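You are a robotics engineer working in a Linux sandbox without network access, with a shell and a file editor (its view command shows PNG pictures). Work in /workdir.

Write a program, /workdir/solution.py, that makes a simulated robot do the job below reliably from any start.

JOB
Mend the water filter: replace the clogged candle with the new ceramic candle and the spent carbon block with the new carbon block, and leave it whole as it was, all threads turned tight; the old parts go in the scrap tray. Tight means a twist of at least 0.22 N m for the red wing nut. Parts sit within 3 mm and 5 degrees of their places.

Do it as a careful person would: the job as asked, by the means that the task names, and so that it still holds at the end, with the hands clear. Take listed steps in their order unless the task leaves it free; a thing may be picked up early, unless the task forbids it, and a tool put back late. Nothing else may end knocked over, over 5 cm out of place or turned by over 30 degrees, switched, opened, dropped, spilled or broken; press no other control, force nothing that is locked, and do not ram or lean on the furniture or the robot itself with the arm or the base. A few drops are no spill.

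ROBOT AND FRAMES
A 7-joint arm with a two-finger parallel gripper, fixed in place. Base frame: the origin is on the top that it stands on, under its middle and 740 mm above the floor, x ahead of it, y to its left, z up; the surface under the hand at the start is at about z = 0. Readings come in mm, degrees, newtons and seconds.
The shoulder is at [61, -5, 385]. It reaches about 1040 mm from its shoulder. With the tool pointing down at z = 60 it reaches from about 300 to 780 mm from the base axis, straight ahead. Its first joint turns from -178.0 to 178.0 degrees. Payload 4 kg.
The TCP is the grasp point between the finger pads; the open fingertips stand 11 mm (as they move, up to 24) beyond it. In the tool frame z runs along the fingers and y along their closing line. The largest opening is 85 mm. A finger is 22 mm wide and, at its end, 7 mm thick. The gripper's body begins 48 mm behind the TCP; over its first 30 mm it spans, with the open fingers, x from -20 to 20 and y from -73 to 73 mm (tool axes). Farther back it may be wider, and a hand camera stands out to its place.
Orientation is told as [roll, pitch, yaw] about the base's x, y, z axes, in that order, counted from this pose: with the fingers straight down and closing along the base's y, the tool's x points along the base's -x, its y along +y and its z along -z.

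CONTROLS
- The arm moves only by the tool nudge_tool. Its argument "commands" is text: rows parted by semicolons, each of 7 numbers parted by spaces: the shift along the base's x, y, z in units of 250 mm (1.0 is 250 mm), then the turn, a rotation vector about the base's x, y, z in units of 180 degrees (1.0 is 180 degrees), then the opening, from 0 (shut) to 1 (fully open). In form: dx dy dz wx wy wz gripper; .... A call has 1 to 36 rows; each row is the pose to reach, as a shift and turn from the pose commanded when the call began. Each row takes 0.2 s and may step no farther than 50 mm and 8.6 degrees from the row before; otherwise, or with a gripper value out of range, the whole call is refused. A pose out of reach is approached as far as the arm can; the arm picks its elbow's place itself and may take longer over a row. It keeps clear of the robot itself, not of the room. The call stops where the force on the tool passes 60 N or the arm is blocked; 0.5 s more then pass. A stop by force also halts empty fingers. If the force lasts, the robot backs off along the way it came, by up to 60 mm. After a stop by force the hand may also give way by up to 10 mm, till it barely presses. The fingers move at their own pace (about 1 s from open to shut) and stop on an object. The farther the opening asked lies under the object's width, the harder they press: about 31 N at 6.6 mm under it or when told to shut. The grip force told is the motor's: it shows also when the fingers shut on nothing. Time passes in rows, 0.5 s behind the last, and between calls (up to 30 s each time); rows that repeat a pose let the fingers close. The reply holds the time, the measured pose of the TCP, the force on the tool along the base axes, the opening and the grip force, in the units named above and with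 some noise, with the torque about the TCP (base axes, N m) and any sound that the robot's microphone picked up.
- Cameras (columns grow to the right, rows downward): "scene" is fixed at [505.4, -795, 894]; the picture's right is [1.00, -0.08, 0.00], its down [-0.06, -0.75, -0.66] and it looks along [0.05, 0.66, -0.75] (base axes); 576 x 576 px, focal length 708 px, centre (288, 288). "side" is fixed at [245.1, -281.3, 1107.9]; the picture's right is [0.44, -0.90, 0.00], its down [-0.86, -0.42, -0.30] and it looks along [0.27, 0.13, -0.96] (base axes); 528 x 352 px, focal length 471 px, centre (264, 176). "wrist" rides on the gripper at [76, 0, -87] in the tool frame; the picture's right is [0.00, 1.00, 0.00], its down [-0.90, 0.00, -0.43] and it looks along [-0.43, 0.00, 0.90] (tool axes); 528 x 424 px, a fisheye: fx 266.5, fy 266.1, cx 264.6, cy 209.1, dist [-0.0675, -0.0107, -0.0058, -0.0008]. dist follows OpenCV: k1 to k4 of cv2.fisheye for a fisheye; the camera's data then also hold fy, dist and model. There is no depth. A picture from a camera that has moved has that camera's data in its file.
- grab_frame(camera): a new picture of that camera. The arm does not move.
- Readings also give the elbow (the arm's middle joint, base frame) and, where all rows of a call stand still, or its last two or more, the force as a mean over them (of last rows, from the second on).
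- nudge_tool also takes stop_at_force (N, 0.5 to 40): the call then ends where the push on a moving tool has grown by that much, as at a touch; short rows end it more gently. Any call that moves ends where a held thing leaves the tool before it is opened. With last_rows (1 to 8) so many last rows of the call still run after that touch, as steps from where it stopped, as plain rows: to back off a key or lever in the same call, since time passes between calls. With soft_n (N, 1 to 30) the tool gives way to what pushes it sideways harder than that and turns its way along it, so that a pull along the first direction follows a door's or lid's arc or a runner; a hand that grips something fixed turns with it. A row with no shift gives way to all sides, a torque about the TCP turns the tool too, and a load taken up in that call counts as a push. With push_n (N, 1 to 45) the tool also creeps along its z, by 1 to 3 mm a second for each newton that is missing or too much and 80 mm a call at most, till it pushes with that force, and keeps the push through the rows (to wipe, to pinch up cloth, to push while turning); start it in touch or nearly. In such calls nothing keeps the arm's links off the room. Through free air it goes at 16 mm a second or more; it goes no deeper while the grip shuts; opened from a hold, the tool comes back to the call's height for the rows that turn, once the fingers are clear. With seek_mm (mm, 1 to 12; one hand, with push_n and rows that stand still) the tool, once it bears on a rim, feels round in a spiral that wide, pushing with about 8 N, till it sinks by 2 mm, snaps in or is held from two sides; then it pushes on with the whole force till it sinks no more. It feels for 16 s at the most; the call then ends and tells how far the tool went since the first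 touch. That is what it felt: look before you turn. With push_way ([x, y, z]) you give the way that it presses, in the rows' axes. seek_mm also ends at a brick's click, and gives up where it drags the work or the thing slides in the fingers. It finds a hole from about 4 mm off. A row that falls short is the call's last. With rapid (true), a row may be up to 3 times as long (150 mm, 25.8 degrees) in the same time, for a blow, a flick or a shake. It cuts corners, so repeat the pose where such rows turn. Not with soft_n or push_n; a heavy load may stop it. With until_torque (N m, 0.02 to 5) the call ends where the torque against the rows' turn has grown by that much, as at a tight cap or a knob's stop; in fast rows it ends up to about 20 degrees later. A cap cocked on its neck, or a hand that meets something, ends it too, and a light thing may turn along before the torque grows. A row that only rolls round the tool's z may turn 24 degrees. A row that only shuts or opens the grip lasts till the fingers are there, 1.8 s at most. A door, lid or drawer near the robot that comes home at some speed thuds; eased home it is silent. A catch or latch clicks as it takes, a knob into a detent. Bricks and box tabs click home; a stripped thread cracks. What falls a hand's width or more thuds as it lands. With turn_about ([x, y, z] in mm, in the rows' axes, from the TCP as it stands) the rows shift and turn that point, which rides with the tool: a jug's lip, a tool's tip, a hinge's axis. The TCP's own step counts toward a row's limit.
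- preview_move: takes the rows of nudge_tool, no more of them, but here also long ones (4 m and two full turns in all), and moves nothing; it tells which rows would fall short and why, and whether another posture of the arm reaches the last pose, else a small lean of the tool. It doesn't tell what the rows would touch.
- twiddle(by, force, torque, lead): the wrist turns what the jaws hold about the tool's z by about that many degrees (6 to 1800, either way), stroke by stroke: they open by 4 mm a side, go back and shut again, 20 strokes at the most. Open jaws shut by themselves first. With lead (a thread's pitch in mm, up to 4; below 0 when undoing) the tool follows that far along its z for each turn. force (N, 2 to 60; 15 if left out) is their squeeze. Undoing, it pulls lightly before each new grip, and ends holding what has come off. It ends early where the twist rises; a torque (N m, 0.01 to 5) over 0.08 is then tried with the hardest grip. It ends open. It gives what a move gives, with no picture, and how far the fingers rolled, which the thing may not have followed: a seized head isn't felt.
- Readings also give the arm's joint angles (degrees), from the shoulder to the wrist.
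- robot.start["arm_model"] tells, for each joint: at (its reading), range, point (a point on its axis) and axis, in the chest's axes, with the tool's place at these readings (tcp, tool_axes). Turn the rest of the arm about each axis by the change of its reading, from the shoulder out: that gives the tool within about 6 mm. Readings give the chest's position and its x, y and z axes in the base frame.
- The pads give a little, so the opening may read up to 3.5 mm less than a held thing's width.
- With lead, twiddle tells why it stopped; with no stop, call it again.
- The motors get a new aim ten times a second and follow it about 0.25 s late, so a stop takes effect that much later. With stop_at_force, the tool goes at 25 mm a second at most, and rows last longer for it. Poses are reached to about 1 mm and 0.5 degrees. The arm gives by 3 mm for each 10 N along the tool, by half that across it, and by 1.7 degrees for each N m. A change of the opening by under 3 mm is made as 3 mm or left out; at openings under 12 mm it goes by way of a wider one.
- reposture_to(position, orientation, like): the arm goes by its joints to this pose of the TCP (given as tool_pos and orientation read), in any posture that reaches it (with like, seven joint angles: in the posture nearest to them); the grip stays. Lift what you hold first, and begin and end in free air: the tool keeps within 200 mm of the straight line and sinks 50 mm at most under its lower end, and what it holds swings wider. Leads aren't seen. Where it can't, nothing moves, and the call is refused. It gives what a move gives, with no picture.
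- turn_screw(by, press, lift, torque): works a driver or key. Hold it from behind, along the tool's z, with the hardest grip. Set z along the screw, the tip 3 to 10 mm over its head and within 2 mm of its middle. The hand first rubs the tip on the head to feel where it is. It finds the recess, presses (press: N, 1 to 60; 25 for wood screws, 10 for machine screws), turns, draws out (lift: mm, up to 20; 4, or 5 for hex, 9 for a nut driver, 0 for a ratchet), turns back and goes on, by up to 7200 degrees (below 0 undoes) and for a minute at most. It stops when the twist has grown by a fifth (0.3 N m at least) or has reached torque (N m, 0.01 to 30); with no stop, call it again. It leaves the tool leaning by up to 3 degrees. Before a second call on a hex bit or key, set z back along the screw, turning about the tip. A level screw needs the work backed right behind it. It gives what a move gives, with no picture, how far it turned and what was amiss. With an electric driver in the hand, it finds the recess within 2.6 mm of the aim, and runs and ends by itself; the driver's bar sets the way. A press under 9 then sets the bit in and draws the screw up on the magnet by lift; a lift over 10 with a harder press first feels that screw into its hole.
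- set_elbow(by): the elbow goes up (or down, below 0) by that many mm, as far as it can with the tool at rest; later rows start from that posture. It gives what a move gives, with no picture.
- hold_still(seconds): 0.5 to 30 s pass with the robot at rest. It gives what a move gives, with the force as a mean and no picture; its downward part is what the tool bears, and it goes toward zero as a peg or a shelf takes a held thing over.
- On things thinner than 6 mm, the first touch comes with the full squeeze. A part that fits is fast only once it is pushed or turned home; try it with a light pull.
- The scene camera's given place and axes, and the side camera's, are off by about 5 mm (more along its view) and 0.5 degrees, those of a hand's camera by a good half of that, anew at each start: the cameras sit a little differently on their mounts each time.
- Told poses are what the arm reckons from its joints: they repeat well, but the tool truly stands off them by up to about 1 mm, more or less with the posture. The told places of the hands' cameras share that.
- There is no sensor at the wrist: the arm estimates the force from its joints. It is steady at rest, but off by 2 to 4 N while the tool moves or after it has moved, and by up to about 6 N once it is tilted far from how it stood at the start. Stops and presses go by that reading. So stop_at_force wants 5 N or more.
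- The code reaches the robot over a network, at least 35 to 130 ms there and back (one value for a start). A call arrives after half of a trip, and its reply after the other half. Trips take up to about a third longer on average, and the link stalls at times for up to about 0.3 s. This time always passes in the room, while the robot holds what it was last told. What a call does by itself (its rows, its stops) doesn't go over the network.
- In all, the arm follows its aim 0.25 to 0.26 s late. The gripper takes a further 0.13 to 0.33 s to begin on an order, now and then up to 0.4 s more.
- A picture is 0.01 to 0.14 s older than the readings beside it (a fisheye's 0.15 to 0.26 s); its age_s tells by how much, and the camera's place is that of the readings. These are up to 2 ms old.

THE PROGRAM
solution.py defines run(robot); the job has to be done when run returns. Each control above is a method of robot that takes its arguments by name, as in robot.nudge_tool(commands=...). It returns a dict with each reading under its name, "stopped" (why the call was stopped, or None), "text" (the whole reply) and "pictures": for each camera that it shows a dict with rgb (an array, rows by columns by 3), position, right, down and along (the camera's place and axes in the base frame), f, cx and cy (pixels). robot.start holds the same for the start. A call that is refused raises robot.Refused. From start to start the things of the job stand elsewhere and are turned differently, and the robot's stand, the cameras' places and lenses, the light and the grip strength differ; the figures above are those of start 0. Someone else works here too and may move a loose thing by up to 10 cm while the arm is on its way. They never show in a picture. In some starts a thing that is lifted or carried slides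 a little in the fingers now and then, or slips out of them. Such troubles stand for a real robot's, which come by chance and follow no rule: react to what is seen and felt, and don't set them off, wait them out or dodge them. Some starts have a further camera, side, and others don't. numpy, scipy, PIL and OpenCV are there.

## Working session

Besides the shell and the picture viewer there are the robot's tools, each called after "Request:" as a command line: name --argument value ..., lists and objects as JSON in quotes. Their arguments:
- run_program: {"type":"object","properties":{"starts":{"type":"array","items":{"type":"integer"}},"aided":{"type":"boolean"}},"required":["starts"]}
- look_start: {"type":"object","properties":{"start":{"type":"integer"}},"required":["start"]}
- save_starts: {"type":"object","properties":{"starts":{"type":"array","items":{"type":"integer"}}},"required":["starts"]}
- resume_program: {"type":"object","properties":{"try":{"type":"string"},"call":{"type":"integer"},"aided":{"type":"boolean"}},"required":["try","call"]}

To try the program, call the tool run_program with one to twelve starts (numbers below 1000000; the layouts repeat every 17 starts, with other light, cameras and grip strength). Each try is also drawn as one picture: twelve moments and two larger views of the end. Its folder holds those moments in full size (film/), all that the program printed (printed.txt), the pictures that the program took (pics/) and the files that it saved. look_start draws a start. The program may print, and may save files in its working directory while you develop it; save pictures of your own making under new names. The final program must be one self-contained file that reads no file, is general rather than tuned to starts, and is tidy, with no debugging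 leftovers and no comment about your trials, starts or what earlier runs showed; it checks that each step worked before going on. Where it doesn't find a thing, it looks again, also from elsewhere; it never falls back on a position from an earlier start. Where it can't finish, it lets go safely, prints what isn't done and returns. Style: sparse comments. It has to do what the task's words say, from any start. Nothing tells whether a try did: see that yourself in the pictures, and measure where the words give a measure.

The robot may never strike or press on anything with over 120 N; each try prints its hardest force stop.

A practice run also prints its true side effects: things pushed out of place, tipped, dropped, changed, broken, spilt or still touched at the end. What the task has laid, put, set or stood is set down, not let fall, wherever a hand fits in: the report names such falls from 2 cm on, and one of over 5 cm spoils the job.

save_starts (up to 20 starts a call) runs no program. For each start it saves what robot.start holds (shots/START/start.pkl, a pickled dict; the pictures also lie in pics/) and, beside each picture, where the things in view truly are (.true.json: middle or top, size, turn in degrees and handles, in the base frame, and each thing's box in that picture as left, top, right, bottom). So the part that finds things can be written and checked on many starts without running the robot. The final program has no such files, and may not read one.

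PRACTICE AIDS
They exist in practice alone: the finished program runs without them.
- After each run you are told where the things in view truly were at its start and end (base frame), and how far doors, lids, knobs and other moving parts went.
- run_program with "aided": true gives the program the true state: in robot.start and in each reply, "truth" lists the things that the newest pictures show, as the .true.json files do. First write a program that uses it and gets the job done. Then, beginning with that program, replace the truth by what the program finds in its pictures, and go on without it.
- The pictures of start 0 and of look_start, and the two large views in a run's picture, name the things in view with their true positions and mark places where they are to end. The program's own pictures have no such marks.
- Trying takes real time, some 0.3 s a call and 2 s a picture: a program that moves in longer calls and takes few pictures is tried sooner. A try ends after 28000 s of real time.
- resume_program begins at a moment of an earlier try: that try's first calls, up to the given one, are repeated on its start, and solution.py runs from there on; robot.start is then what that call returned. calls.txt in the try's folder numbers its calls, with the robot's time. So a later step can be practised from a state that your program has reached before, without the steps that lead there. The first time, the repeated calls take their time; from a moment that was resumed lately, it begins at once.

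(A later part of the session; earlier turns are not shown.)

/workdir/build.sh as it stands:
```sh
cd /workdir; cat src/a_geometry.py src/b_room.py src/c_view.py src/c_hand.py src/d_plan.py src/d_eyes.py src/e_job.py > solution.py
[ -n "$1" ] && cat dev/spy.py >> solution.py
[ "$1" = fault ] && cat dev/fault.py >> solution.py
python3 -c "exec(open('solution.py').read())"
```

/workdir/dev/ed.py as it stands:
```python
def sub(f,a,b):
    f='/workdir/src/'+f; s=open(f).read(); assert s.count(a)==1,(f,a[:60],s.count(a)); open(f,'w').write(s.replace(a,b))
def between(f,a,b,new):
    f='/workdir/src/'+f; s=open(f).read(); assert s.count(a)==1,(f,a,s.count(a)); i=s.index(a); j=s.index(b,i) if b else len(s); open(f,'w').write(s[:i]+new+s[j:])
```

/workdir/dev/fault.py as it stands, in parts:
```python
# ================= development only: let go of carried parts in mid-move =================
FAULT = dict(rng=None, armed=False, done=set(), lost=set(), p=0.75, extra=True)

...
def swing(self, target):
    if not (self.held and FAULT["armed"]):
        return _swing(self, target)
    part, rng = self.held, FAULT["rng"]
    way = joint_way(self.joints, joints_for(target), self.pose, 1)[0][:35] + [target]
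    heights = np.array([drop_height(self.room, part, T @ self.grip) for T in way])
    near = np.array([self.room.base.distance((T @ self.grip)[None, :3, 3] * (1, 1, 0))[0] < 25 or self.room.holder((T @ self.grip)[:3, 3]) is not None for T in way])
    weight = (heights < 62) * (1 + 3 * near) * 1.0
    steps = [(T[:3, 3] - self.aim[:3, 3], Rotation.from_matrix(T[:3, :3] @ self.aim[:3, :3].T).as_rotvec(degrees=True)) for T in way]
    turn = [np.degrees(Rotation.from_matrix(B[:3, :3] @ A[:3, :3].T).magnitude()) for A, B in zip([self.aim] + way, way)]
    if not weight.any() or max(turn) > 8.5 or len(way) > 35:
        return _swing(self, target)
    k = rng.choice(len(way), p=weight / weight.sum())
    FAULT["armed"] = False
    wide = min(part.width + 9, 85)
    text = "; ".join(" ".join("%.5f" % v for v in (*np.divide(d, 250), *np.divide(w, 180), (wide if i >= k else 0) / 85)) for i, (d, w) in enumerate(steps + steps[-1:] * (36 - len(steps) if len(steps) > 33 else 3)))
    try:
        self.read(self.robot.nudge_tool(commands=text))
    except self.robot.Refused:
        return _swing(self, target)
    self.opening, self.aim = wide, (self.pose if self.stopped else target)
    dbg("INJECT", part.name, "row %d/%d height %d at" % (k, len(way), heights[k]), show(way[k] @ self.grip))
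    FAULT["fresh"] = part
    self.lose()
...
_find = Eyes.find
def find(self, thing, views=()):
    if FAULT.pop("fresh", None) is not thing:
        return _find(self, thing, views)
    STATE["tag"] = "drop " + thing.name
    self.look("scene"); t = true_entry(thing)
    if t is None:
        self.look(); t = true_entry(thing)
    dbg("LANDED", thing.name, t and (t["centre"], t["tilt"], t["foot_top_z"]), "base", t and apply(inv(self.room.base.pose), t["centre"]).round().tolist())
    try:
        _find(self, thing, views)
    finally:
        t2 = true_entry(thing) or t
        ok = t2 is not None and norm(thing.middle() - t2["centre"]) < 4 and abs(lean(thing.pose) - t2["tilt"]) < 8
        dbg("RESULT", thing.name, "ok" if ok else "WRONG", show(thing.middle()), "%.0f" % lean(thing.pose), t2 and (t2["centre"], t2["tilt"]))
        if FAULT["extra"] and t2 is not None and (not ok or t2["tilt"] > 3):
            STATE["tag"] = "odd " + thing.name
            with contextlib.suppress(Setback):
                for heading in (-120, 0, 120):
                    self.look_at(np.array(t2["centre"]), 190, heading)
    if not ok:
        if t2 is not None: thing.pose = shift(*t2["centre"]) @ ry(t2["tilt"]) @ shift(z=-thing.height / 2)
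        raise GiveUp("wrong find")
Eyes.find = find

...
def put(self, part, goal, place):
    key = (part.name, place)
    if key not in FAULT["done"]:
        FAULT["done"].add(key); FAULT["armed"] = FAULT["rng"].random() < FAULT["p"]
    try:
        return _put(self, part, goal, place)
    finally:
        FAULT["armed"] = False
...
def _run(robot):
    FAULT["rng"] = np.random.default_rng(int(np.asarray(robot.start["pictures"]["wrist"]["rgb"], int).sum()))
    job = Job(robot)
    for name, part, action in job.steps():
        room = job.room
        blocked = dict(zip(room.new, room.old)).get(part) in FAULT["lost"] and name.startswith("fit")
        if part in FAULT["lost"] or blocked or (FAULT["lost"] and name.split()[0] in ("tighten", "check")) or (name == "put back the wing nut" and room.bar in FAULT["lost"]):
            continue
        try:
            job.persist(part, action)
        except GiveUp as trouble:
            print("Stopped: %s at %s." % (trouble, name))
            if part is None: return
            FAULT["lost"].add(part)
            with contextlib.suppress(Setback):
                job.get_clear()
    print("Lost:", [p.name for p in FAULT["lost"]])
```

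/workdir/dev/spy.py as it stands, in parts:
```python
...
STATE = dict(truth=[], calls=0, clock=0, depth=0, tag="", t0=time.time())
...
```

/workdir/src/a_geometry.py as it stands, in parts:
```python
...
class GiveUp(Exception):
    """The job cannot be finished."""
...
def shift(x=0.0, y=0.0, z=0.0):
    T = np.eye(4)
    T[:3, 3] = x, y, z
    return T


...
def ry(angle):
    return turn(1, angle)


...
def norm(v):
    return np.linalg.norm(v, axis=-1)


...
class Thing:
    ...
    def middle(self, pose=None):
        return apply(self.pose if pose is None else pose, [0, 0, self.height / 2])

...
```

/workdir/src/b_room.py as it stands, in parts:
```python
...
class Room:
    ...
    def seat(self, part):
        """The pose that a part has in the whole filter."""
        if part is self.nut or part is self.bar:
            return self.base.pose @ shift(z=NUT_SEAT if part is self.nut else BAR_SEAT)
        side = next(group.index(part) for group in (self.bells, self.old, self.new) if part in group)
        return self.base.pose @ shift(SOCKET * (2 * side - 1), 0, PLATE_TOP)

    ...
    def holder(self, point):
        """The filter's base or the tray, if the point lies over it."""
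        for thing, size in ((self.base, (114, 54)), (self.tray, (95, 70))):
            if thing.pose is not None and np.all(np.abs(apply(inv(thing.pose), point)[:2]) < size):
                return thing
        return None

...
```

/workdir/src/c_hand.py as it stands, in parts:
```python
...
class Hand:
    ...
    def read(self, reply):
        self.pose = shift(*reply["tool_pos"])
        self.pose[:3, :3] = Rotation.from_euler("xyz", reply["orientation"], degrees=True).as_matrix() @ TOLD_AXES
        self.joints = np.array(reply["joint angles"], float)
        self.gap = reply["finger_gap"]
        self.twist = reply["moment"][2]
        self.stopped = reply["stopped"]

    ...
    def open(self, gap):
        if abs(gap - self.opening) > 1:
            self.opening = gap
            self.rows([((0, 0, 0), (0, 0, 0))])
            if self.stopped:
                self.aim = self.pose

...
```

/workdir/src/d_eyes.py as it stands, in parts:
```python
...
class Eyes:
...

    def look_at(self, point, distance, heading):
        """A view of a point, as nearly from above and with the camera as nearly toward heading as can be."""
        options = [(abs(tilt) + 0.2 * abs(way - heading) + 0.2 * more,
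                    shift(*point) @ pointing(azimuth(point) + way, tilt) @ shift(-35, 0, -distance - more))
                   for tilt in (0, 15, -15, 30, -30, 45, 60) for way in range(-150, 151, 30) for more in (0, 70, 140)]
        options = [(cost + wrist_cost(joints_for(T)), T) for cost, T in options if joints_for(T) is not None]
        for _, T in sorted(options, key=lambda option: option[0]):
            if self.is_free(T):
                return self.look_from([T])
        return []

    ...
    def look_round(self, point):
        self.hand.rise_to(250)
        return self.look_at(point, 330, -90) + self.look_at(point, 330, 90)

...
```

View /tmp/a.png

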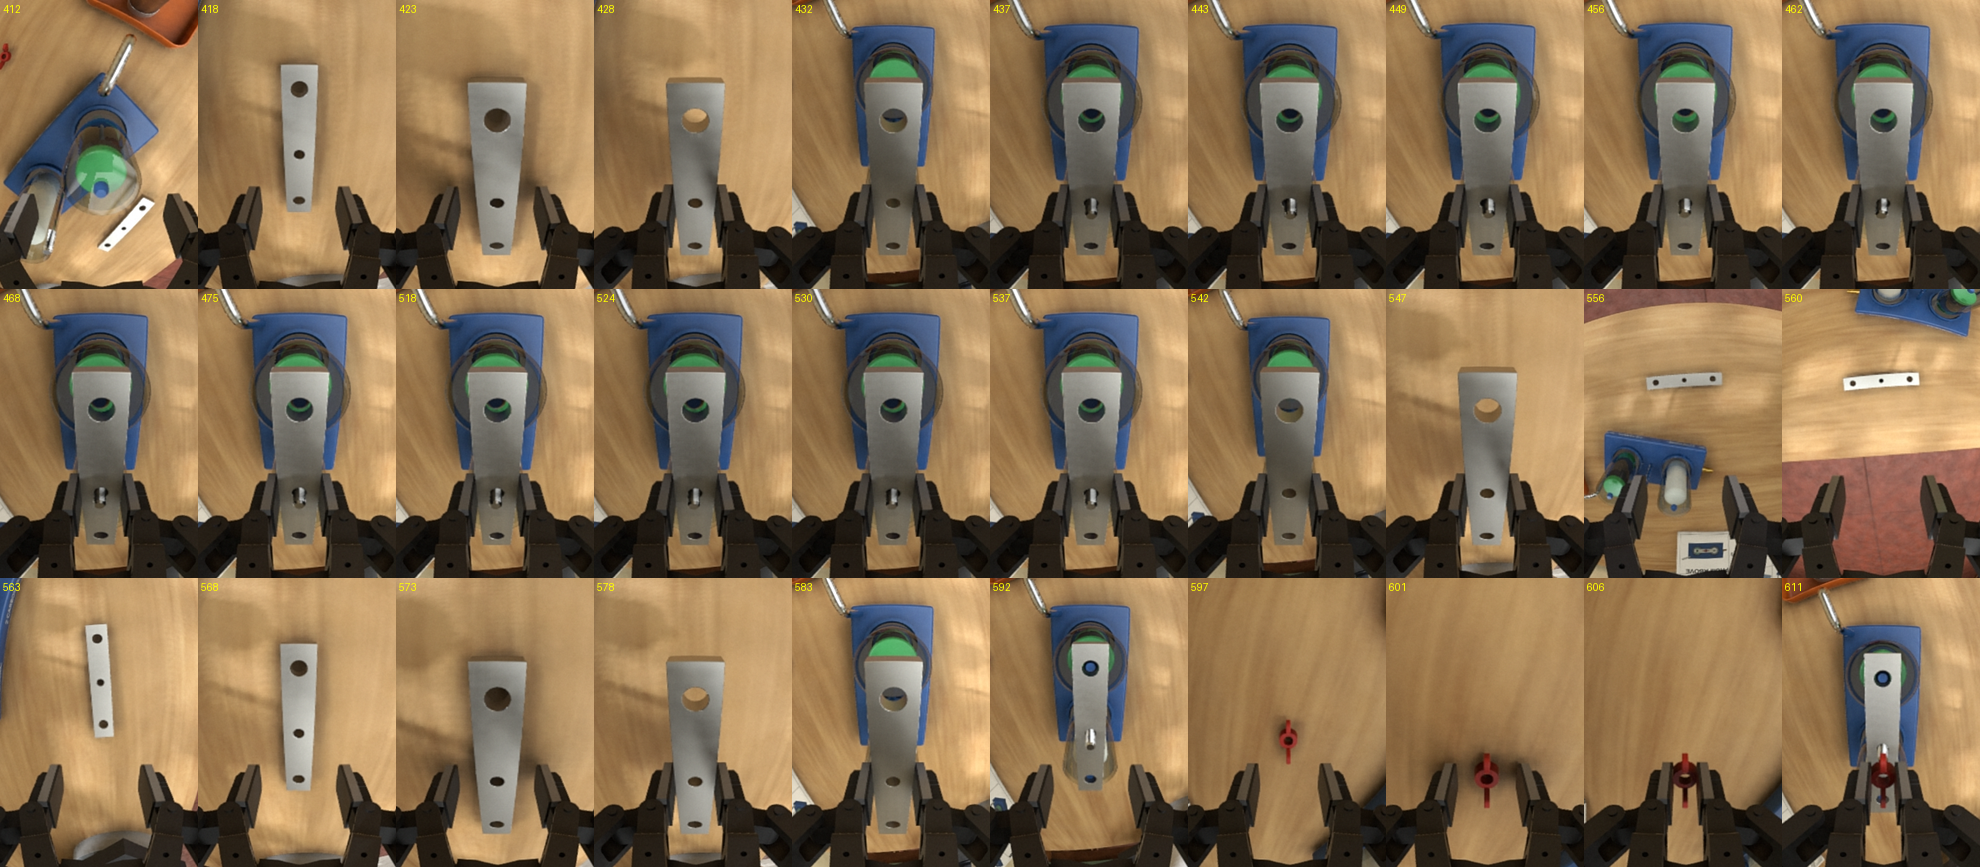

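```bash
cd /workdir; python3 - <<'E'
exec(open('dev/ed.py').read())
sub('d_eyes.py','''    def look_at(self, point, distance, heading):
        """A view of a point, as nearly from above and with the camera as nearly toward heading as can be."""
        options = [(abs(tilt) + 0.2 * abs(way - heading) + 0.2 * more,''','''    def look_at(self, point, distance, heading, slant=0):
        """A view of a point, with the tool's heading and tilt as near to those asked as can be."""
        options = [(abs(tilt - slant) + 0.2 * abs(way - heading) + 0.2 * more,''')
s=open('dev/fault.py').read()
a=s.index('    try:\n        _find(self, thing, views)\n    finally:'); b=s.index('Eyes.find = find')
s=s[:a]+'''    if FAULT["collect"]:
        if t is None or t["centre"][2] < 0: raise GiveUp("gone")
        plain = t["tilt"] < 3 and (t["foot_top_z"][0] < 6 or norm(self.room.seat(thing)[:2, 3] - t["centre"][:2]) < 3)
        if plain:
            STATE["tag"] = ""
            return _find(self, thing, views)
        STATE["tag"] = "round " + thing.name
        self.look_round(thing.pose[:3, 3] * (1, 1, 0))
        thing.pose = shift(*t["centre"]) @ ry(t["tilt"]) @ shift(z=-thing.height / 2)
        STATE["tag"] = "odd " + thing.name
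        point = np.array(t["centre"]) + FAULT["rng"].normal(size=3) * (15, 15, 5)
        for heading, slant in ((-90, -15), (90, -15), (0, 30)):
            self.look_at(point, 190, heading, slant)
        raise GiveUp("odd")
'''+s[a:]
s=s.replace('p=0.75, extra=True','p=0.8, extra=True, collect=True')
s=s.replace('if key not in FAULT["done"]:','if key not in FAULT["done"] or FAULT["collect"]:')
s=s.replace('weight = (heights < 62) * (1 + 3 * near) * 1.0','weight = (0.15 + (heights < 62)) * (heights < 170) * (1 + 3 * near) * 1.0')
s=s.replace('''        blocked = dict(zip(room.new, room.old)).get(part) in FAULT["lost"] and name.startswith("fit")
''','''        inside = lambda p: p in FAULT["lost"] and room.holder(p.middle()) is room.base
        blocked = (name.startswith("fit") or name.startswith("put back")) and any(inside(p) for p in room.parts)
        blocked |= name == "put back the clamp bar" and any(b in FAULT["lost"] for b in room.bells)
        blocked |= name == "put back the wing nut" and any(b in FAULT["lost"] for b in room.bells)
''')
open('dev/fault.py','w').write(s)
E
sh build.sh fault
```

```text
(no output)
```

Request:
run_program --starts '[123,124,125,126,127,128,129,130,131,132,133,134]' --aided true

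```text
start 123: the program ran to its end; ended at 848 s after 430 calls; force stops 0; side effects: none; picture: runs/027_start123/film.png
truly, at the start (base frame, mm): filter base middle [494.0, -206.0, 94.0], turned -67.0 degrees; new ceramic candle middle [596.0, 40.0, 55.0], turned 23.0 degrees; filter bell middle [463.0, -148.0, 98.0], turned -67.0 degrees; new carbon block middle [379.0, -27.0, 54.0], turned 76.0 degrees; filter bell middle [508.0, -253.0, 98.0], turned -67.0 degrees; clamp bar middle [485.0, -200.0, 163.0], turned -67.0 degrees; red wing nut middle [485.0, -200.0, 178.0], turned -67.0 degrees; clogged candle middle [463.0, -148.0, 85.0], turned -67.0 degrees; spent carbon block middle [508.0, -253.0, 84.0], turned -67.0 degrees; twin scrap top [757.0, -375.0, 4.0], turned -45.0 degrees
truly, at the end (base frame, mm): filter base middle [494.0, -206.0, 94.0], turned -67.0 degrees; new ceramic candle middle [463.0, -147.0, 85.0], turned -4.0 degrees; filter bell middle [236.0, -215.0, 30.0], turned -112.0 degrees; new carbon block middle [378.0, 61.0, 20.0], turned -38.0 degrees; filter bell middle [449.0, -449.0, 30.0], turned -54.0 degrees; clamp bar middle [591.0, -38.0, 6.0], turned -85.0 degrees; red wing nut middle [639.0, -99.0, 9.0], turned -30.0 degrees; clogged candle middle [726.0, -342.0, 59.0], turned -75.0 degrees; spent carbon block middle [748.0, -404.0, 58.0], turned 60.0 degrees; twin scrap top [757.0, -375.0, 4.0], turned -45.0 degrees; scrap tray middle [757.0, -375.0, 18.0], turned -45.0 degrees
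[360] Stopped: odd at fit the new carbon block.
[393] Stopped: odd at put back the candle's bell.
[429] Stopped: odd at put back the carbon block's bell.
[430] Lost: ['new carbon block', "candle's bell", "carbon block's bell"]
sim 848 s, real 838 s

start 124: the program ran to its end; ended at 1769 s after 995 calls; force stops 0; side effects: twin old was dropped, not set down; picture: runs/027_start124/film.png
truly, at the start (base frame, mm): filter base middle [608.0, -118.0, 94.0], turned -21.0 degrees; new ceramic candle middle [534.0, 108.0, 55.0], turned 123.0 degrees; filter bell middle [544.0, -100.0, 98.0], turned -21.0 degrees; new carbon block middle [382.0, -127.0, 54.0], turned 156.0 degrees; filter bell middle [650.0, -142.0, 98.0], turned -21.0 degrees; clamp bar middle [597.0, -121.0, 163.0], turned -21.0 degrees; red wing nut middle [597.0, -121.0, 178.0], turned -21.0 degrees; clogged candle middle [544.0, -100.0, 85.0], turned -21.0 degrees; spent carbon block middle [650.0, -142.0, 84.0], turned -21.0 degrees; twin scrap top [757.0, -375.0, 4.0], turned -45.0 degrees; leaflet middle [673.0, 217.0, 133.0], turned -35.0 degrees
truly, at the end (base frame, mm): 
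[154] Stopped: gone at take off the clamp bar.
[177] Stopped: gone at take off the candle's bell.
[199] Stopped: gone at take off the carbon block's bell.
[234] Stopped: gone at scrap the clogged candle.
[632] Stopped: it went wrong too often at fit the new candle.
[988] Stopped: it went wrong too often at scrap the spent carbon block.
[995] Lost: ['clogged candle', 'new candle', "candle's bell", "carbon block's bell", 'spent carbon block', 'clamp bar']
sim 1769 s, real 1503 s

start 125: the program ran to its end; ended at 964 s after 463 calls; force stops 0; side effects: twin bell on the floor; twin new broken; twin old was dropped, not set down; picture: runs/027_start125/film.png
truly, at the start (base frame, mm): filter base middle [408.0, -102.0, 94.0], turned -48.0 degrees; new ceramic candle middle [296.0, 157.0, 55.0], turned 168.0 degrees; filter bell middle [359.0, -58.0, 98.0], turned -48.0 degrees; new carbon block middle [244.0, 44.0, 54.0], turned -165.0 degrees; filter bell middle [435.0, -143.0, 98.0], turned -48.0 degrees; clamp bar middle [397.0, -100.0, 163.0], turned -48.0 degrees; red wing nut middle [397.0, -100.0, 178.0], turned -48.0 degrees; clogged candle middle [359.0, -58.0, 85.0], turned -48.0 degrees; spent carbon block middle [435.0, -143.0, 84.0], turned -48.0 degrees; twin scrap top [651.0, -269.0, 4.0], turned -45.0 degrees
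truly, at the end (base frame, mm): filter base middle [408.0, -102.0, 94.0], turned -48.0 degrees; new ceramic candle middle [-6919.0, -156.0, -60762.0], turned 136.0 degrees; filter bell middle [-11.0, -551.0, -710.0], turned -42.0 degrees; new carbon block middle [244.0, 44.0, 54.0], turned -165.0 degrees; filter bell middle [543.0, -86.0, 68.0], turned -26.0 degrees; clamp bar middle [451.0, -280.0, 6.0], turned -12.0 degrees; red wing nut middle [346.0, -238.0, 8.0], turned -161.0 degrees; clogged candle middle [492.0, -83.0, 35.0], turned 12.0 degrees; spent carbon block middle [435.0, -143.0, 84.0], turned -50.0 degrees; twin scrap top [652.0, -268.0, 4.0], turned -46.0 degrees; scrap tray middle [652.0, -268.0, 18.0], turned -46.0 degrees
[157] Stopped: gone at take off the clamp bar.
[179] Stopped: gone at take off the candle's bell.
[239] Stopped: gone at take off the carbon block's bell.
[285] Stopped: odd at scrap the clogged candle.
[332] Stopped: gone at fit the new candle.
[462] Stopped: it went wrong too often at scrap the spent carbon block.
[463] Lost: ['new candle', "candle's bell", "carbon block's bell", 'spent carbon block', 'clamp bar', 'clogged candle']
sim 964 s, real 942 s

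start 126: the program ran to its end; ended at 720 s after 373 calls; force stops 0; side effects: twin old was dropped, not set down; twin new was dropped, not set down; twin bell was dropped, not set down; twin bridge was dropped, not set down; twin bell was dropped, not set down; picture: runs/027_start126/film.png
truly, at the start (base frame, mm): filter base middle [289.0, -276.0, 94.0], turned -16.0 degrees; new ceramic candle middle [190.0, -108.0, 20.0], turned -91.0 degrees; filter bell middle [224.0, -264.0, 98.0], turned -16.0 degrees; new carbon block middle [454.0, -105.0, 54.0], turned 19.0 degrees; filter bell middle [333.0, -296.0, 98.0], turned -16.0 degrees; clamp bar middle [279.0, -280.0, 163.0], turned -16.0 degrees; red wing nut middle [279.0, -280.0, 178.0], turned -16.0 degrees; clogged candle middle [224.0, -264.0, 85.0], turned -16.0 degrees; spent carbon block middle [333.0, -296.0, 84.0], turned -16.0 degrees; twin scrap top [615.0, -375.0, 4.0], turned -45.0 degrees; scrap tray middle [615.0, -375.0, 18.0], turned -45.0 degrees
truly, at the end (base frame, mm): filter base middle [289.0, -276.0, 94.0], turned -16.0 degrees; new ceramic candle middle [395.0, -151.0, 20.0], turned -19.0 degrees; filter bell middle [541.0, -485.0, 46.0], turned -30.0 degrees; new carbon block middle [333.0, -296.0, 84.0], turned -133.0 degrees; filter bell middle [428.0, -319.0, 47.0], turned -166.0 degrees; clamp bar middle [495.0, -280.0, 6.0], turned -159.0 degrees; red wing nut middle [421.0, -487.0, 9.0], turned -31.0 degrees; clogged candle middle [591.0, -341.0, 59.0], turned -2.0 degrees; spent carbon block middle [424.0, -459.0, 20.0], turned -126.0 degrees; twin scrap top [622.0, -375.0, 4.0], turned -47.0 degrees; scrap tray middle [622.0, -375.0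, 18.0], turned -47.0 degrees
[85] Stopped: odd at set out the new candle.
[206] Stopped: odd at take off the clamp bar.
[241] Stopped: odd at take off the candle's bell.
[279] Stopped: odd at take off the carbon block's bell.
[343] Stopped: odd at scrap the spent carbon block.
[373] Lost: ['new candle', "candle's bell", "carbon block's bell", 'spent carbon block', 'clamp bar']
sim 720 s, real 752 s

start 127: the program ran to its end; ended at 586 s after 306 calls; force stops 0; side effects: twin nut on the floor; picture: runs/027_start127/film.png
truly, at the start (base frame, mm): filter base middle [430.0, -263.0, 94.0], turned -59.0 degrees; new ceramic candle middle [349.0, -36.0, 55.0], turned 96.0 degrees; filter bell middle [390.0, -210.0, 98.0], turned -59.0 degrees; new carbon block middle [284.0, 46.0, 54.0], turned -4.0 degrees; filter bell middle [449.0, -307.0, 98.0], turned -59.0 degrees; clamp bar middle [420.0, -259.0, 163.0], turned -59.0 degrees; red wing nut middle [420.0, -259.0, 178.0], turned -59.0 degrees; clogged candle middle [390.0, -210.0, 85.0], turned -59.0 degrees; spent carbon block middle [449.0, -307.0, 84.0], turned -59.0 degrees; twin scrap top [686.0, -445.0, 4.0], turned -45.0 degrees; leaflet middle [499.0, 168.0, 133.0], turned -55.0 degrees
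truly, at the end (base frame, mm): filter base middle [430.0, -263.0, 94.0], turned -59.0 degrees; new ceramic candle middle [390.0, -260.0, 57.0], turned -41.0 degrees; filter bell middle [547.0, -105.0, 30.0], turned 106.0 degrees; new carbon block middle [284.0, 46.0, 54.0], turned -4.0 degrees; filter bell middle [408.0, -484.0, 68.0], turned -90.0 degrees; clamp bar middle [259.0, -308.0, 6.0], turned -30.0 degrees; red wing nut middle [181.0, -1017.0, -733.0], turned 173.0 degrees; clogged candle middle [644.0, -402.0, 59.0], turned -60.0 degrees; spent carbon block middle [698.0, -456.0, 58.0], turned 60.0 degrees; twin scrap top [686.0, -446.0, 4.0], turned -45.0 degrees; scrap tray middle [686.0, -446.0, 18.0], turned -45.0 degrees
[121] Stopped: gone at take off the wing nut.
[187] Stopped: odd at take off the candle's bell.
[278] Stopped: odd at fit the new candle.
[306] Lost: ['wing nut', 'new candle', "candle's bell"]
sim 586 s, real 668 s

start 128: the program ran to its end; ended at 673 s after 330 calls; force stops 0; side effects: none; picture: runs/027_start128/film.png
truly, at the start (base frame, mm): filter base middle [602.0, -131.0, 94.0], turned -42.0 degrees; new ceramic candle middle [464.0, 34.0, 55.0], turned -78.0 degrees; filter bell middle [550.0, -91.0, 98.0], turned -42.0 degrees; new carbon block middle [269.0, 73.0, 54.0], turned -68.0 degrees; filter bell middle [634.0, -168.0, 98.0], turned -42.0 degrees; clamp bar middle [592.0, -130.0, 163.0], turned -42.0 degrees; red wing nut middle [592.0, -130.0, 178.0], turned -42.0 degrees; clogged candle middle [550.0, -91.0, 85.0], turned -42.0 degrees; spent carbon block middle [634.0, -168.0, 84.0], turned -42.0 degrees; twin scrap top [757.0, -375.0, 4.0], turned -45.0 degrees
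truly, at the end (base frame, mm): filter base middle [602.0, -131.0, 94.0], turned -42.0 degrees; new ceramic candle middle [464.0, 34.0, 55.0], turned -78.0 degrees; filter bell middle [484.0, -159.0, 48.0], turned -45.0 degrees; new carbon block middle [269.0, 73.0, 54.0], turned -68.0 degrees; filter bell middle [525.0, -387.0, 30.0], turned -6.0 degrees; clamp bar middle [438.0, -299.0, 6.0], turned -45.0 degrees; red wing nut middle [559.0, -148.0, 39.0], turned -61.0 degrees; clogged candle middle [803.0, -411.0, 24.0], turned -25.0 degrees; spent carbon block middle [711.0, -249.0, 44.0], turned 17.0 degrees; twin scrap top [756.0, -380.0, 4.0], turned -45.0 degrees; scrap tray middle [756.0, -380.0, 18.0], turned -45.0 degrees
[139] Stopped: odd at take off the wing nut.
[221] Stopped: odd at take off the candle's bell.
[255] Stopped: odd at take off the carbon block's bell.
[293] Stopped: odd at scrap the clogged candle.
[329] Stopped: odd at scrap the spent carbon block.
[330] Lost: ["candle's bell", "carbon block's bell", 'spent carbon block', 'clogged candle', 'wing nut']
sim 673 s, real 710 s

start 129: the program ran to its end; ended at 919 s after 449 calls; force stops 0; side effects: twin old was dropped, not set down; picture: runs/027_start129/film.png
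truly, at the start (base frame, mm): filter base middle [684.0, -229.0, 94.0], turned 101.0 degrees; new ceramic candle middle [782.0, -567.0, 55.0], turned -72.0 degrees; filter bell middle [703.0, -292.0, 98.0], turned 101.0 degrees; new carbon block middle [893.0, -419.0, 54.0], turned -97.0 degrees; filter bell middle [681.0, -180.0, 98.0], turned 101.0 degrees; clamp bar middle [692.0, -236.0, 163.0], turned 101.0 degrees; red wing nut middle [692.0, -236.0, 178.0], turned 101.0 degrees; clogged candle middle [703.0, -292.0, 85.0], turned 101.0 degrees; spent carbon block middle [681.0, -180.0, 84.0], turned 101.0 degrees; twin scrap top [375.0, 21.0, 4.0], turned 135.0 degrees; scrap tray middle [375.0, 21.0, 18.0], turned 135.0 degrees
truly, at the end (base frame, mm): filter base middle [684.0, -229.0, 94.0], turned 101.0 degrees; new ceramic candle middle [587.0, -253.0, 30.0], turned 12.0 degrees; filter bell middle [459.0, -264.0, 30.0], turned -83.0 degrees; new carbon block middle [807.0, -65.0, 20.0], turned -165.0 degrees; filter bell middle [634.0, 42.0, 30.0], turned 97.0 degrees; clamp bar middle [611.0, -252.0, 6.0], turned 103.0 degrees; red wing nut middle [880.0, 35.0, 7.0], turned -12.0 degrees; clogged candle middle [553.0, -290.0, 20.0], turned 13.0 degrees; spent carbon block middle [407.0, -12.0, 58.0], turned 123.0 degrees; twin scrap top [375.0, 21.0, 4.0], turned 135.0 degrees; scrap tray middle [375.0, 21.0, 18.0], turned 135.0 degrees
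[108] Stopped: odd at set out the new carbon block.
[282] Stopped: odd at take off the candle's bell.
[350] Stopped: odd at scrap the clogged candle.
[384] Stopped: odd at fit the new candle.
[447] Stopped: odd at put back the carbon block's bell.
[448] Lost: ['new carbon block', 'clogged candle', 'new candle', "candle's bell", "carbon block's bell"]
sim 918 s, real 884 s

start 130: the program ran to its end; ended at 695 s after 360 calls; force stops 0; side effects: twin old was dropped, not set down; twin bell was dropped, not set down; twin bell was dropped, not set down; picture: runs/027_start130/film.png
truly, at the start (base frame, mm): filter base middle [495.0, -221.0, 94.0], turned -59.0 degrees; new ceramic candle middle [413.0, 46.0, 55.0], turned 103.0 degrees; filter bell middle [456.0, -167.0, 98.0], turned -59.0 degrees; new carbon block middle [509.0, 41.0, 54.0], turned 30.0 degrees; filter bell middle [514.0, -265.0, 98.0], turned -59.0 degrees; clamp bar middle [485.0, -216.0, 163.0], turned -59.0 degrees; red wing nut middle [485.0, -216.0, 178.0], turned -59.0 degrees; clogged candle middle [456.0, -167.0, 85.0], turned -59.0 degrees; spent carbon block middle [514.0, -265.0, 84.0], turned -59.0 degrees; twin scrap top [721.0, -410.0, 4.0], turned -45.0 degrees
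truly, at the end (base frame, mm): filter base middle [495.0, -221.0, 94.0], turned -59.0 degrees; new ceramic candle middle [456.0, -167.0, 85.0], turned -17.0 degrees; filter bell middle [375.0, 9.0, 29.0], turned -152.0 degrees; new carbon block middle [625.0, -87.0, 20.0], turned 76.0 degrees; filter bell middle [584.0, -375.0, 30.0], turned 153.0 degrees; clamp bar middle [660.0, -160.0, 6.0], turned -30.0 degrees; red wing nut middle [340.0, -319.0, 9.0], turned -45.0 degrees; clogged candle middle [685.0, -371.0, 59.0], turned -43.0 degrees; spent carbon block middle [508.0, -421.0, 20.0], turned -16.0 degrees; twin scrap top [729.0, -413.0, 4.0], turned -43.0 degrees; leaflet middle [591.0, 217.0, 133.0], turned -51.0 degrees
[191] Stopped: odd at take off the candle's bell.
[229] Stopped: odd at take off the carbon block's bell.
[321] Stopped: odd at scrap the spent carbon block.
[359] Stopped: odd at fit the new carbon block.
[360] Lost: ['new carbon block', "candle's bell", "carbon block's bell", 'spent carbon block']
sim 695 s, real 744 s

start 131: the program ran to its end; ended at 608 s after 308 calls; force stops 0; side effects: twin old was dropped, not set down; picture: runs/027_start131/film.png
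truly, at the start (base frame, mm): filter base middle [447.0, -164.0, 94.0], turned -41.0 degrees; new ceramic candle middle [248.0, 8.0, 55.0], turned 77.0 degrees; filter bell middle [393.0, -126.0, 98.0], turned -41.0 degrees; new carbon block middle [210.0, 106.0, 54.0], turned -139.0 degrees; filter bell middle [480.0, -201.0, 98.0], turned -41.0 degrees; clamp bar middle [436.0, -163.0, 163.0], turned -41.0 degrees; red wing nut middle [436.0, -163.0, 178.0], turned -41.0 degrees; clogged candle middle [393.0, -126.0, 85.0], turned -41.0 degrees; spent carbon block middle [480.0, -201.0, 84.0], turned -41.0 degrees; twin scrap top [651.0, -410.0, 4.0], turned -45.0 degrees; leaflet middle [482.0, 196.0, 133.0], turned -44.0 degrees
truly, at the end (base frame, mm): filter base middle [447.0, -164.0, 94.0], turned -41.0 degrees; new ceramic candle middle [248.0, 8.0, 55.0], turned 77.0 degrees; filter bell middle [401.0, -441.0, 68.0], turned -81.0 degrees; new carbon block middle [210.0, 106.0, 54.0], turned -139.0 degrees; filter bell middle [554.0, -122.0, 43.0], turned 6.0 degrees; clamp bar middle [343.0, -242.0, 6.0], turned -49.0 degrees; red wing nut middle [270.0, -258.0, 7.0], turned 81.0 degrees; clogged candle middle [710.0, -115.0, 20.0], turned -52.0 degrees; spent carbon block middle [571.0, -288.0, 37.0], turned -78.0 degrees; twin scrap top [656.0, -414.0, 4.0], turned -46.0 degrees; scrap tray middle [656.0, -414.0, 18.0], turned -46.0 degrees
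[136] Stopped: odd at take off the wing nut.
[229] Stopped: odd at take off the carbon block's bell.
[270] Stopped: odd at scrap the clogged candle.
[306] Stopped: odd at scrap the spent carbon block.
[307] Lost: ['clogged candle', 'wing nut', "carbon block's bell", 'spent carbon block']
sim 608 s, real 660 s

start 132: the program ran to its end; ended at 851 s after 456 calls; force stops 0; side effects: twin old was dropped, not set down; twin bell was dropped, not set down; twin bell was dropped, not set down; twin bridge was dropped, not set down; picture: runs/027_start132/film.png
truly, at the start (base frame, mm): filter base middle [432.0, -96.0, 94.0], turned -22.0 degrees; new ceramic candle middle [154.0, 56.0, 55.0], turned 129.0 degrees; filter bell middle [369.0, -77.0, 98.0], turned -22.0 degrees; new carbon block middle [306.0, 103.0, 54.0], turned -123.0 degrees; filter bell middle [475.0, -120.0, 98.0], turned -22.0 degrees; clamp bar middle [422.0, -98.0, 163.0], turned -22.0 degrees; red wing nut middle [422.0, -98.0, 178.0], turned -22.0 degrees; clogged candle middle [369.0, -77.0, 85.0], turned -22.0 degrees; spent carbon block middle [475.0, -120.0, 84.0], turned -22.0 degrees; twin scrap top [615.0, -375.0, 4.0], turned -45.0 degrees; leaflet middle [413.0, 264.0, 133.0], turned -45.0 degrees
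truly, at the end (base frame, mm): filter base middle [432.0, -96.0, 94.0], turned -22.0 degrees; new ceramic candle middle [393.0, -168.0, 42.0], turned 152.0 degrees; filter bell middle [329.0, -243.0, 30.0], turned -139.0 degrees; new carbon block middle [474.0, -119.0, 84.0], turned 140.0 degrees; filter bell middle [1019.0, -71.0, 30.0], turned -172.0 degrees; clamp bar middle [556.0, -24.0, 6.0], turned 8.0 degrees; red wing nut middle [526.0, 72.0, 8.0], turned -173.0 degrees; clogged candle middle [477.0, -299.0, 20.0], turned -56.0 degrees; spent carbon block middle [574.0, -192.0, 20.0], turned -115.0 degrees; twin scrap top [615.0, -375.0, 4.0], turned -45.0 degrees; scrap tray middle [615.0, -375.0, 18.0], turned -45.0 degrees
[167] Stopped: odd at take off the wing nut.
[215] Stopped: gone at take off the clamp bar.
[279] Stopped: odd at take off the carbon block's bell.
[316] Stopped: odd at scrap the clogged candle.
[352] Stopped: odd at fit the new candle.
[390] Stopped: odd at scrap the spent carbon block.
[455] Stopped: odd at put back the candle's bell.
[456] Lost: ['clogged candle', 'wing nut', 'new candle', "candle's bell", "carbon block's bell", 'spent carbon block', 'clamp bar']
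sim 851 s, real 839 s

start 133: the program ran to its end; ended at 929 s after 486 calls; force stops 0; side effects: twin old was dropped, not set down; picture: runs/027_start133/film.png
truly, at the start (base frame, mm): filter base middle [434.0, -183.0, 94.0], turned -50.0 degrees; new ceramic candle middle [446.0, 30.0, 55.0], turned -74.0 degrees; filter bell middle [387.0, -137.0, 98.0], turned -50.0 degrees; new carbon block middle [258.0, -66.0, 54.0], turned 41.0 degrees; filter bell middle [460.0, -224.0, 98.0], turned -50.0 degrees; clamp bar middle [424.0, -181.0, 163.0], turned -50.0 degrees; red wing nut middle [424.0, -181.0, 178.0], turned -50.0 degrees; clogged candle middle [387.0, -137.0, 85.0], turned -50.0 degrees; spent carbon block middle [460.0, -224.0, 84.0], turned -50.0 degrees; twin scrap top [686.0, -375.0, 4.0], turned -45.0 degrees
truly, at the end (base frame, mm): filter base middle [436.0, -180.0, 94.0], turned -48.0 degrees; new ceramic candle middle [182.0, -233.0, 20.0], turned 11.0 degrees; filter bell middle [388.0, -136.0, 98.0], turned -44.0 degrees; new carbon block middle [420.0, 108.0, 20.0], turned -120.0 degrees; filter bell middle [429.0, -418.0, 30.0], turned -10.0 degrees; clamp bar middle [560.0, -81.0, 6.0], turned -31.0 degrees; red wing nut middle [648.0, -183.0, 7.0], turned -154.0 degrees; clogged candle middle [526.0, -178.0, 42.0], turned -40.0 degrees; spent carbon block middle [655.0, -342.0, 58.0], turned -55.0 degrees; twin scrap top [686.0, -375.0, 4.0], turned -45.0 degrees; scrap tray middle [686.0, -375.0, 18.0], turned -45.0 degrees
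[143] Stopped: odd at take off the wing nut.
[285] Stopped: odd at scrap the clogged candle.
[321] Stopped: odd at fit the new candle.
[419] Stopped: odd at fit the new carbon block.
[484] Stopped: odd at put back the carbon block's bell.
[485] Lost: ['new candle', "carbon block's bell", 'new carbon block', 'clogged candle', 'wing nut']
sim 929 s, real 896 s

start 134: the program ran to its end; ended at 746 s after 346 calls; force stops 0; side effects: twin old was dropped, not set down; twin old was dropped, not set down; twin bridge was dropped, not set down; twin bell was dropped, not set down; picture: runs/027_start134/film.png
truly, at the start (base frame, mm): filter base middle [136.0, -313.0, 94.0], turned -91.0 degrees; new ceramic candle middle [252.0, -144.0, 55.0], turned -149.0 degrees; filter bell middle [131.0, -247.0, 98.0], turned -91.0 degrees; new carbon block middle [319.0, -490.0, 54.0], turned 159.0 degrees; filter bell middle [129.0, -361.0, 98.0], turned -91.0 degrees; clamp bar middle [130.0, -304.0, 163.0], turned -91.0 degrees; red wing nut middle [130.0, -304.0, 178.0], turned -91.0 degrees; clogged candle middle [131.0, -247.0, 85.0], turned -91.0 degrees; spent carbon block middle [129.0, -361.0, 84.0], turned -91.0 degrees; twin scrap top [220.0, -650.0, 4.0], turned -90.0 degrees; leaflet middle [581.0, -178.0, 133.0], turned -92.0 degrees
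truly, at the end (base frame, mm): filter base middle [136.0, -313.0, 94.0], turned -91.0 degrees; new ceramic candle middle [252.0, -144.0, 55.0], turned -149.0 degrees; filter bell middle [280.0, -291.0, 30.0], turned -91.0 degrees; new carbon block middle [323.0, -489.0, 54.0], turned 160.0 degrees; filter bell middle [91.0, -532.0, 30.0], turned -73.0 degrees; clamp bar middle [80.0, -390.0, 36.0], turned -69.0 degrees; red wing nut middle [287.0, -197.0, 8.0], turned -54.0 degrees; clogged candle middle [217.0, -580.0, 59.0], turned -93.0 degrees; spent carbon block middle [284.0, -458.0, 21.0], turned 176.0 degrees; twin scrap top [220.0, -650.0, 4.0], turned -90.0 degrees; scrap tray middle [220.0, -650.0, 18.0], turned -90.0 degrees
[137] Stopped: odd at take off the wing nut.
[174] Stopped: odd at take off the clamp bar.
[237] Stopped: odd at take off the candle's bell.
[275] Stopped: odd at take off the carbon block's bell.
[345] Stopped: odd at scrap the spent carbon block.
[346] Lost: ["candle's bell", "carbon block's bell", 'spent carbon block', 'clamp bar', 'wing nut']
sim 746 s, real 772 s
```

```bash
cd /workdir && ls && wc -l src/* && cat build.sh && ls runs | tail -30
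```

```text
build.sh
build1.sh
dev
pics
runs
shots
solution.py
src
src_v1
src_v2
src_v3
start0
  363 src/a_geometry.py
  149 src/b_room.py
  228 src/c_hand.py
  359 src/c_view.py
  167 src/d_eyes.py
   88 src/d_plan.py
  332 src/e_job.py
 1686 total
cd /workdir; cat src/a_geometry.py src/b_room.py src/c_view.py src/c_hand.py src/d_plan.py src/d_eyes.py src/e_job.py > solution.py
[ -n "$1" ] && cat dev/spy.py >> solution.py
[ "$1" = fault ] && cat dev/fault.py >> solution.py
python3 -c "exec(open('solution.py').read())"
025_start210
025_start211
025_start212
025_start213
025_start214
025_start215
026_start205
026_start211
026_start215
026_start216
026_start217
026_start218
026_start219
026_start220
026_start221
026_start222
026_start223
026_start60
027_start123
027_start124
027_start125
027_start126
027_start127
027_start128
027_start129
027_start130
027_start131
027_start132
027_start133
027_start134
```

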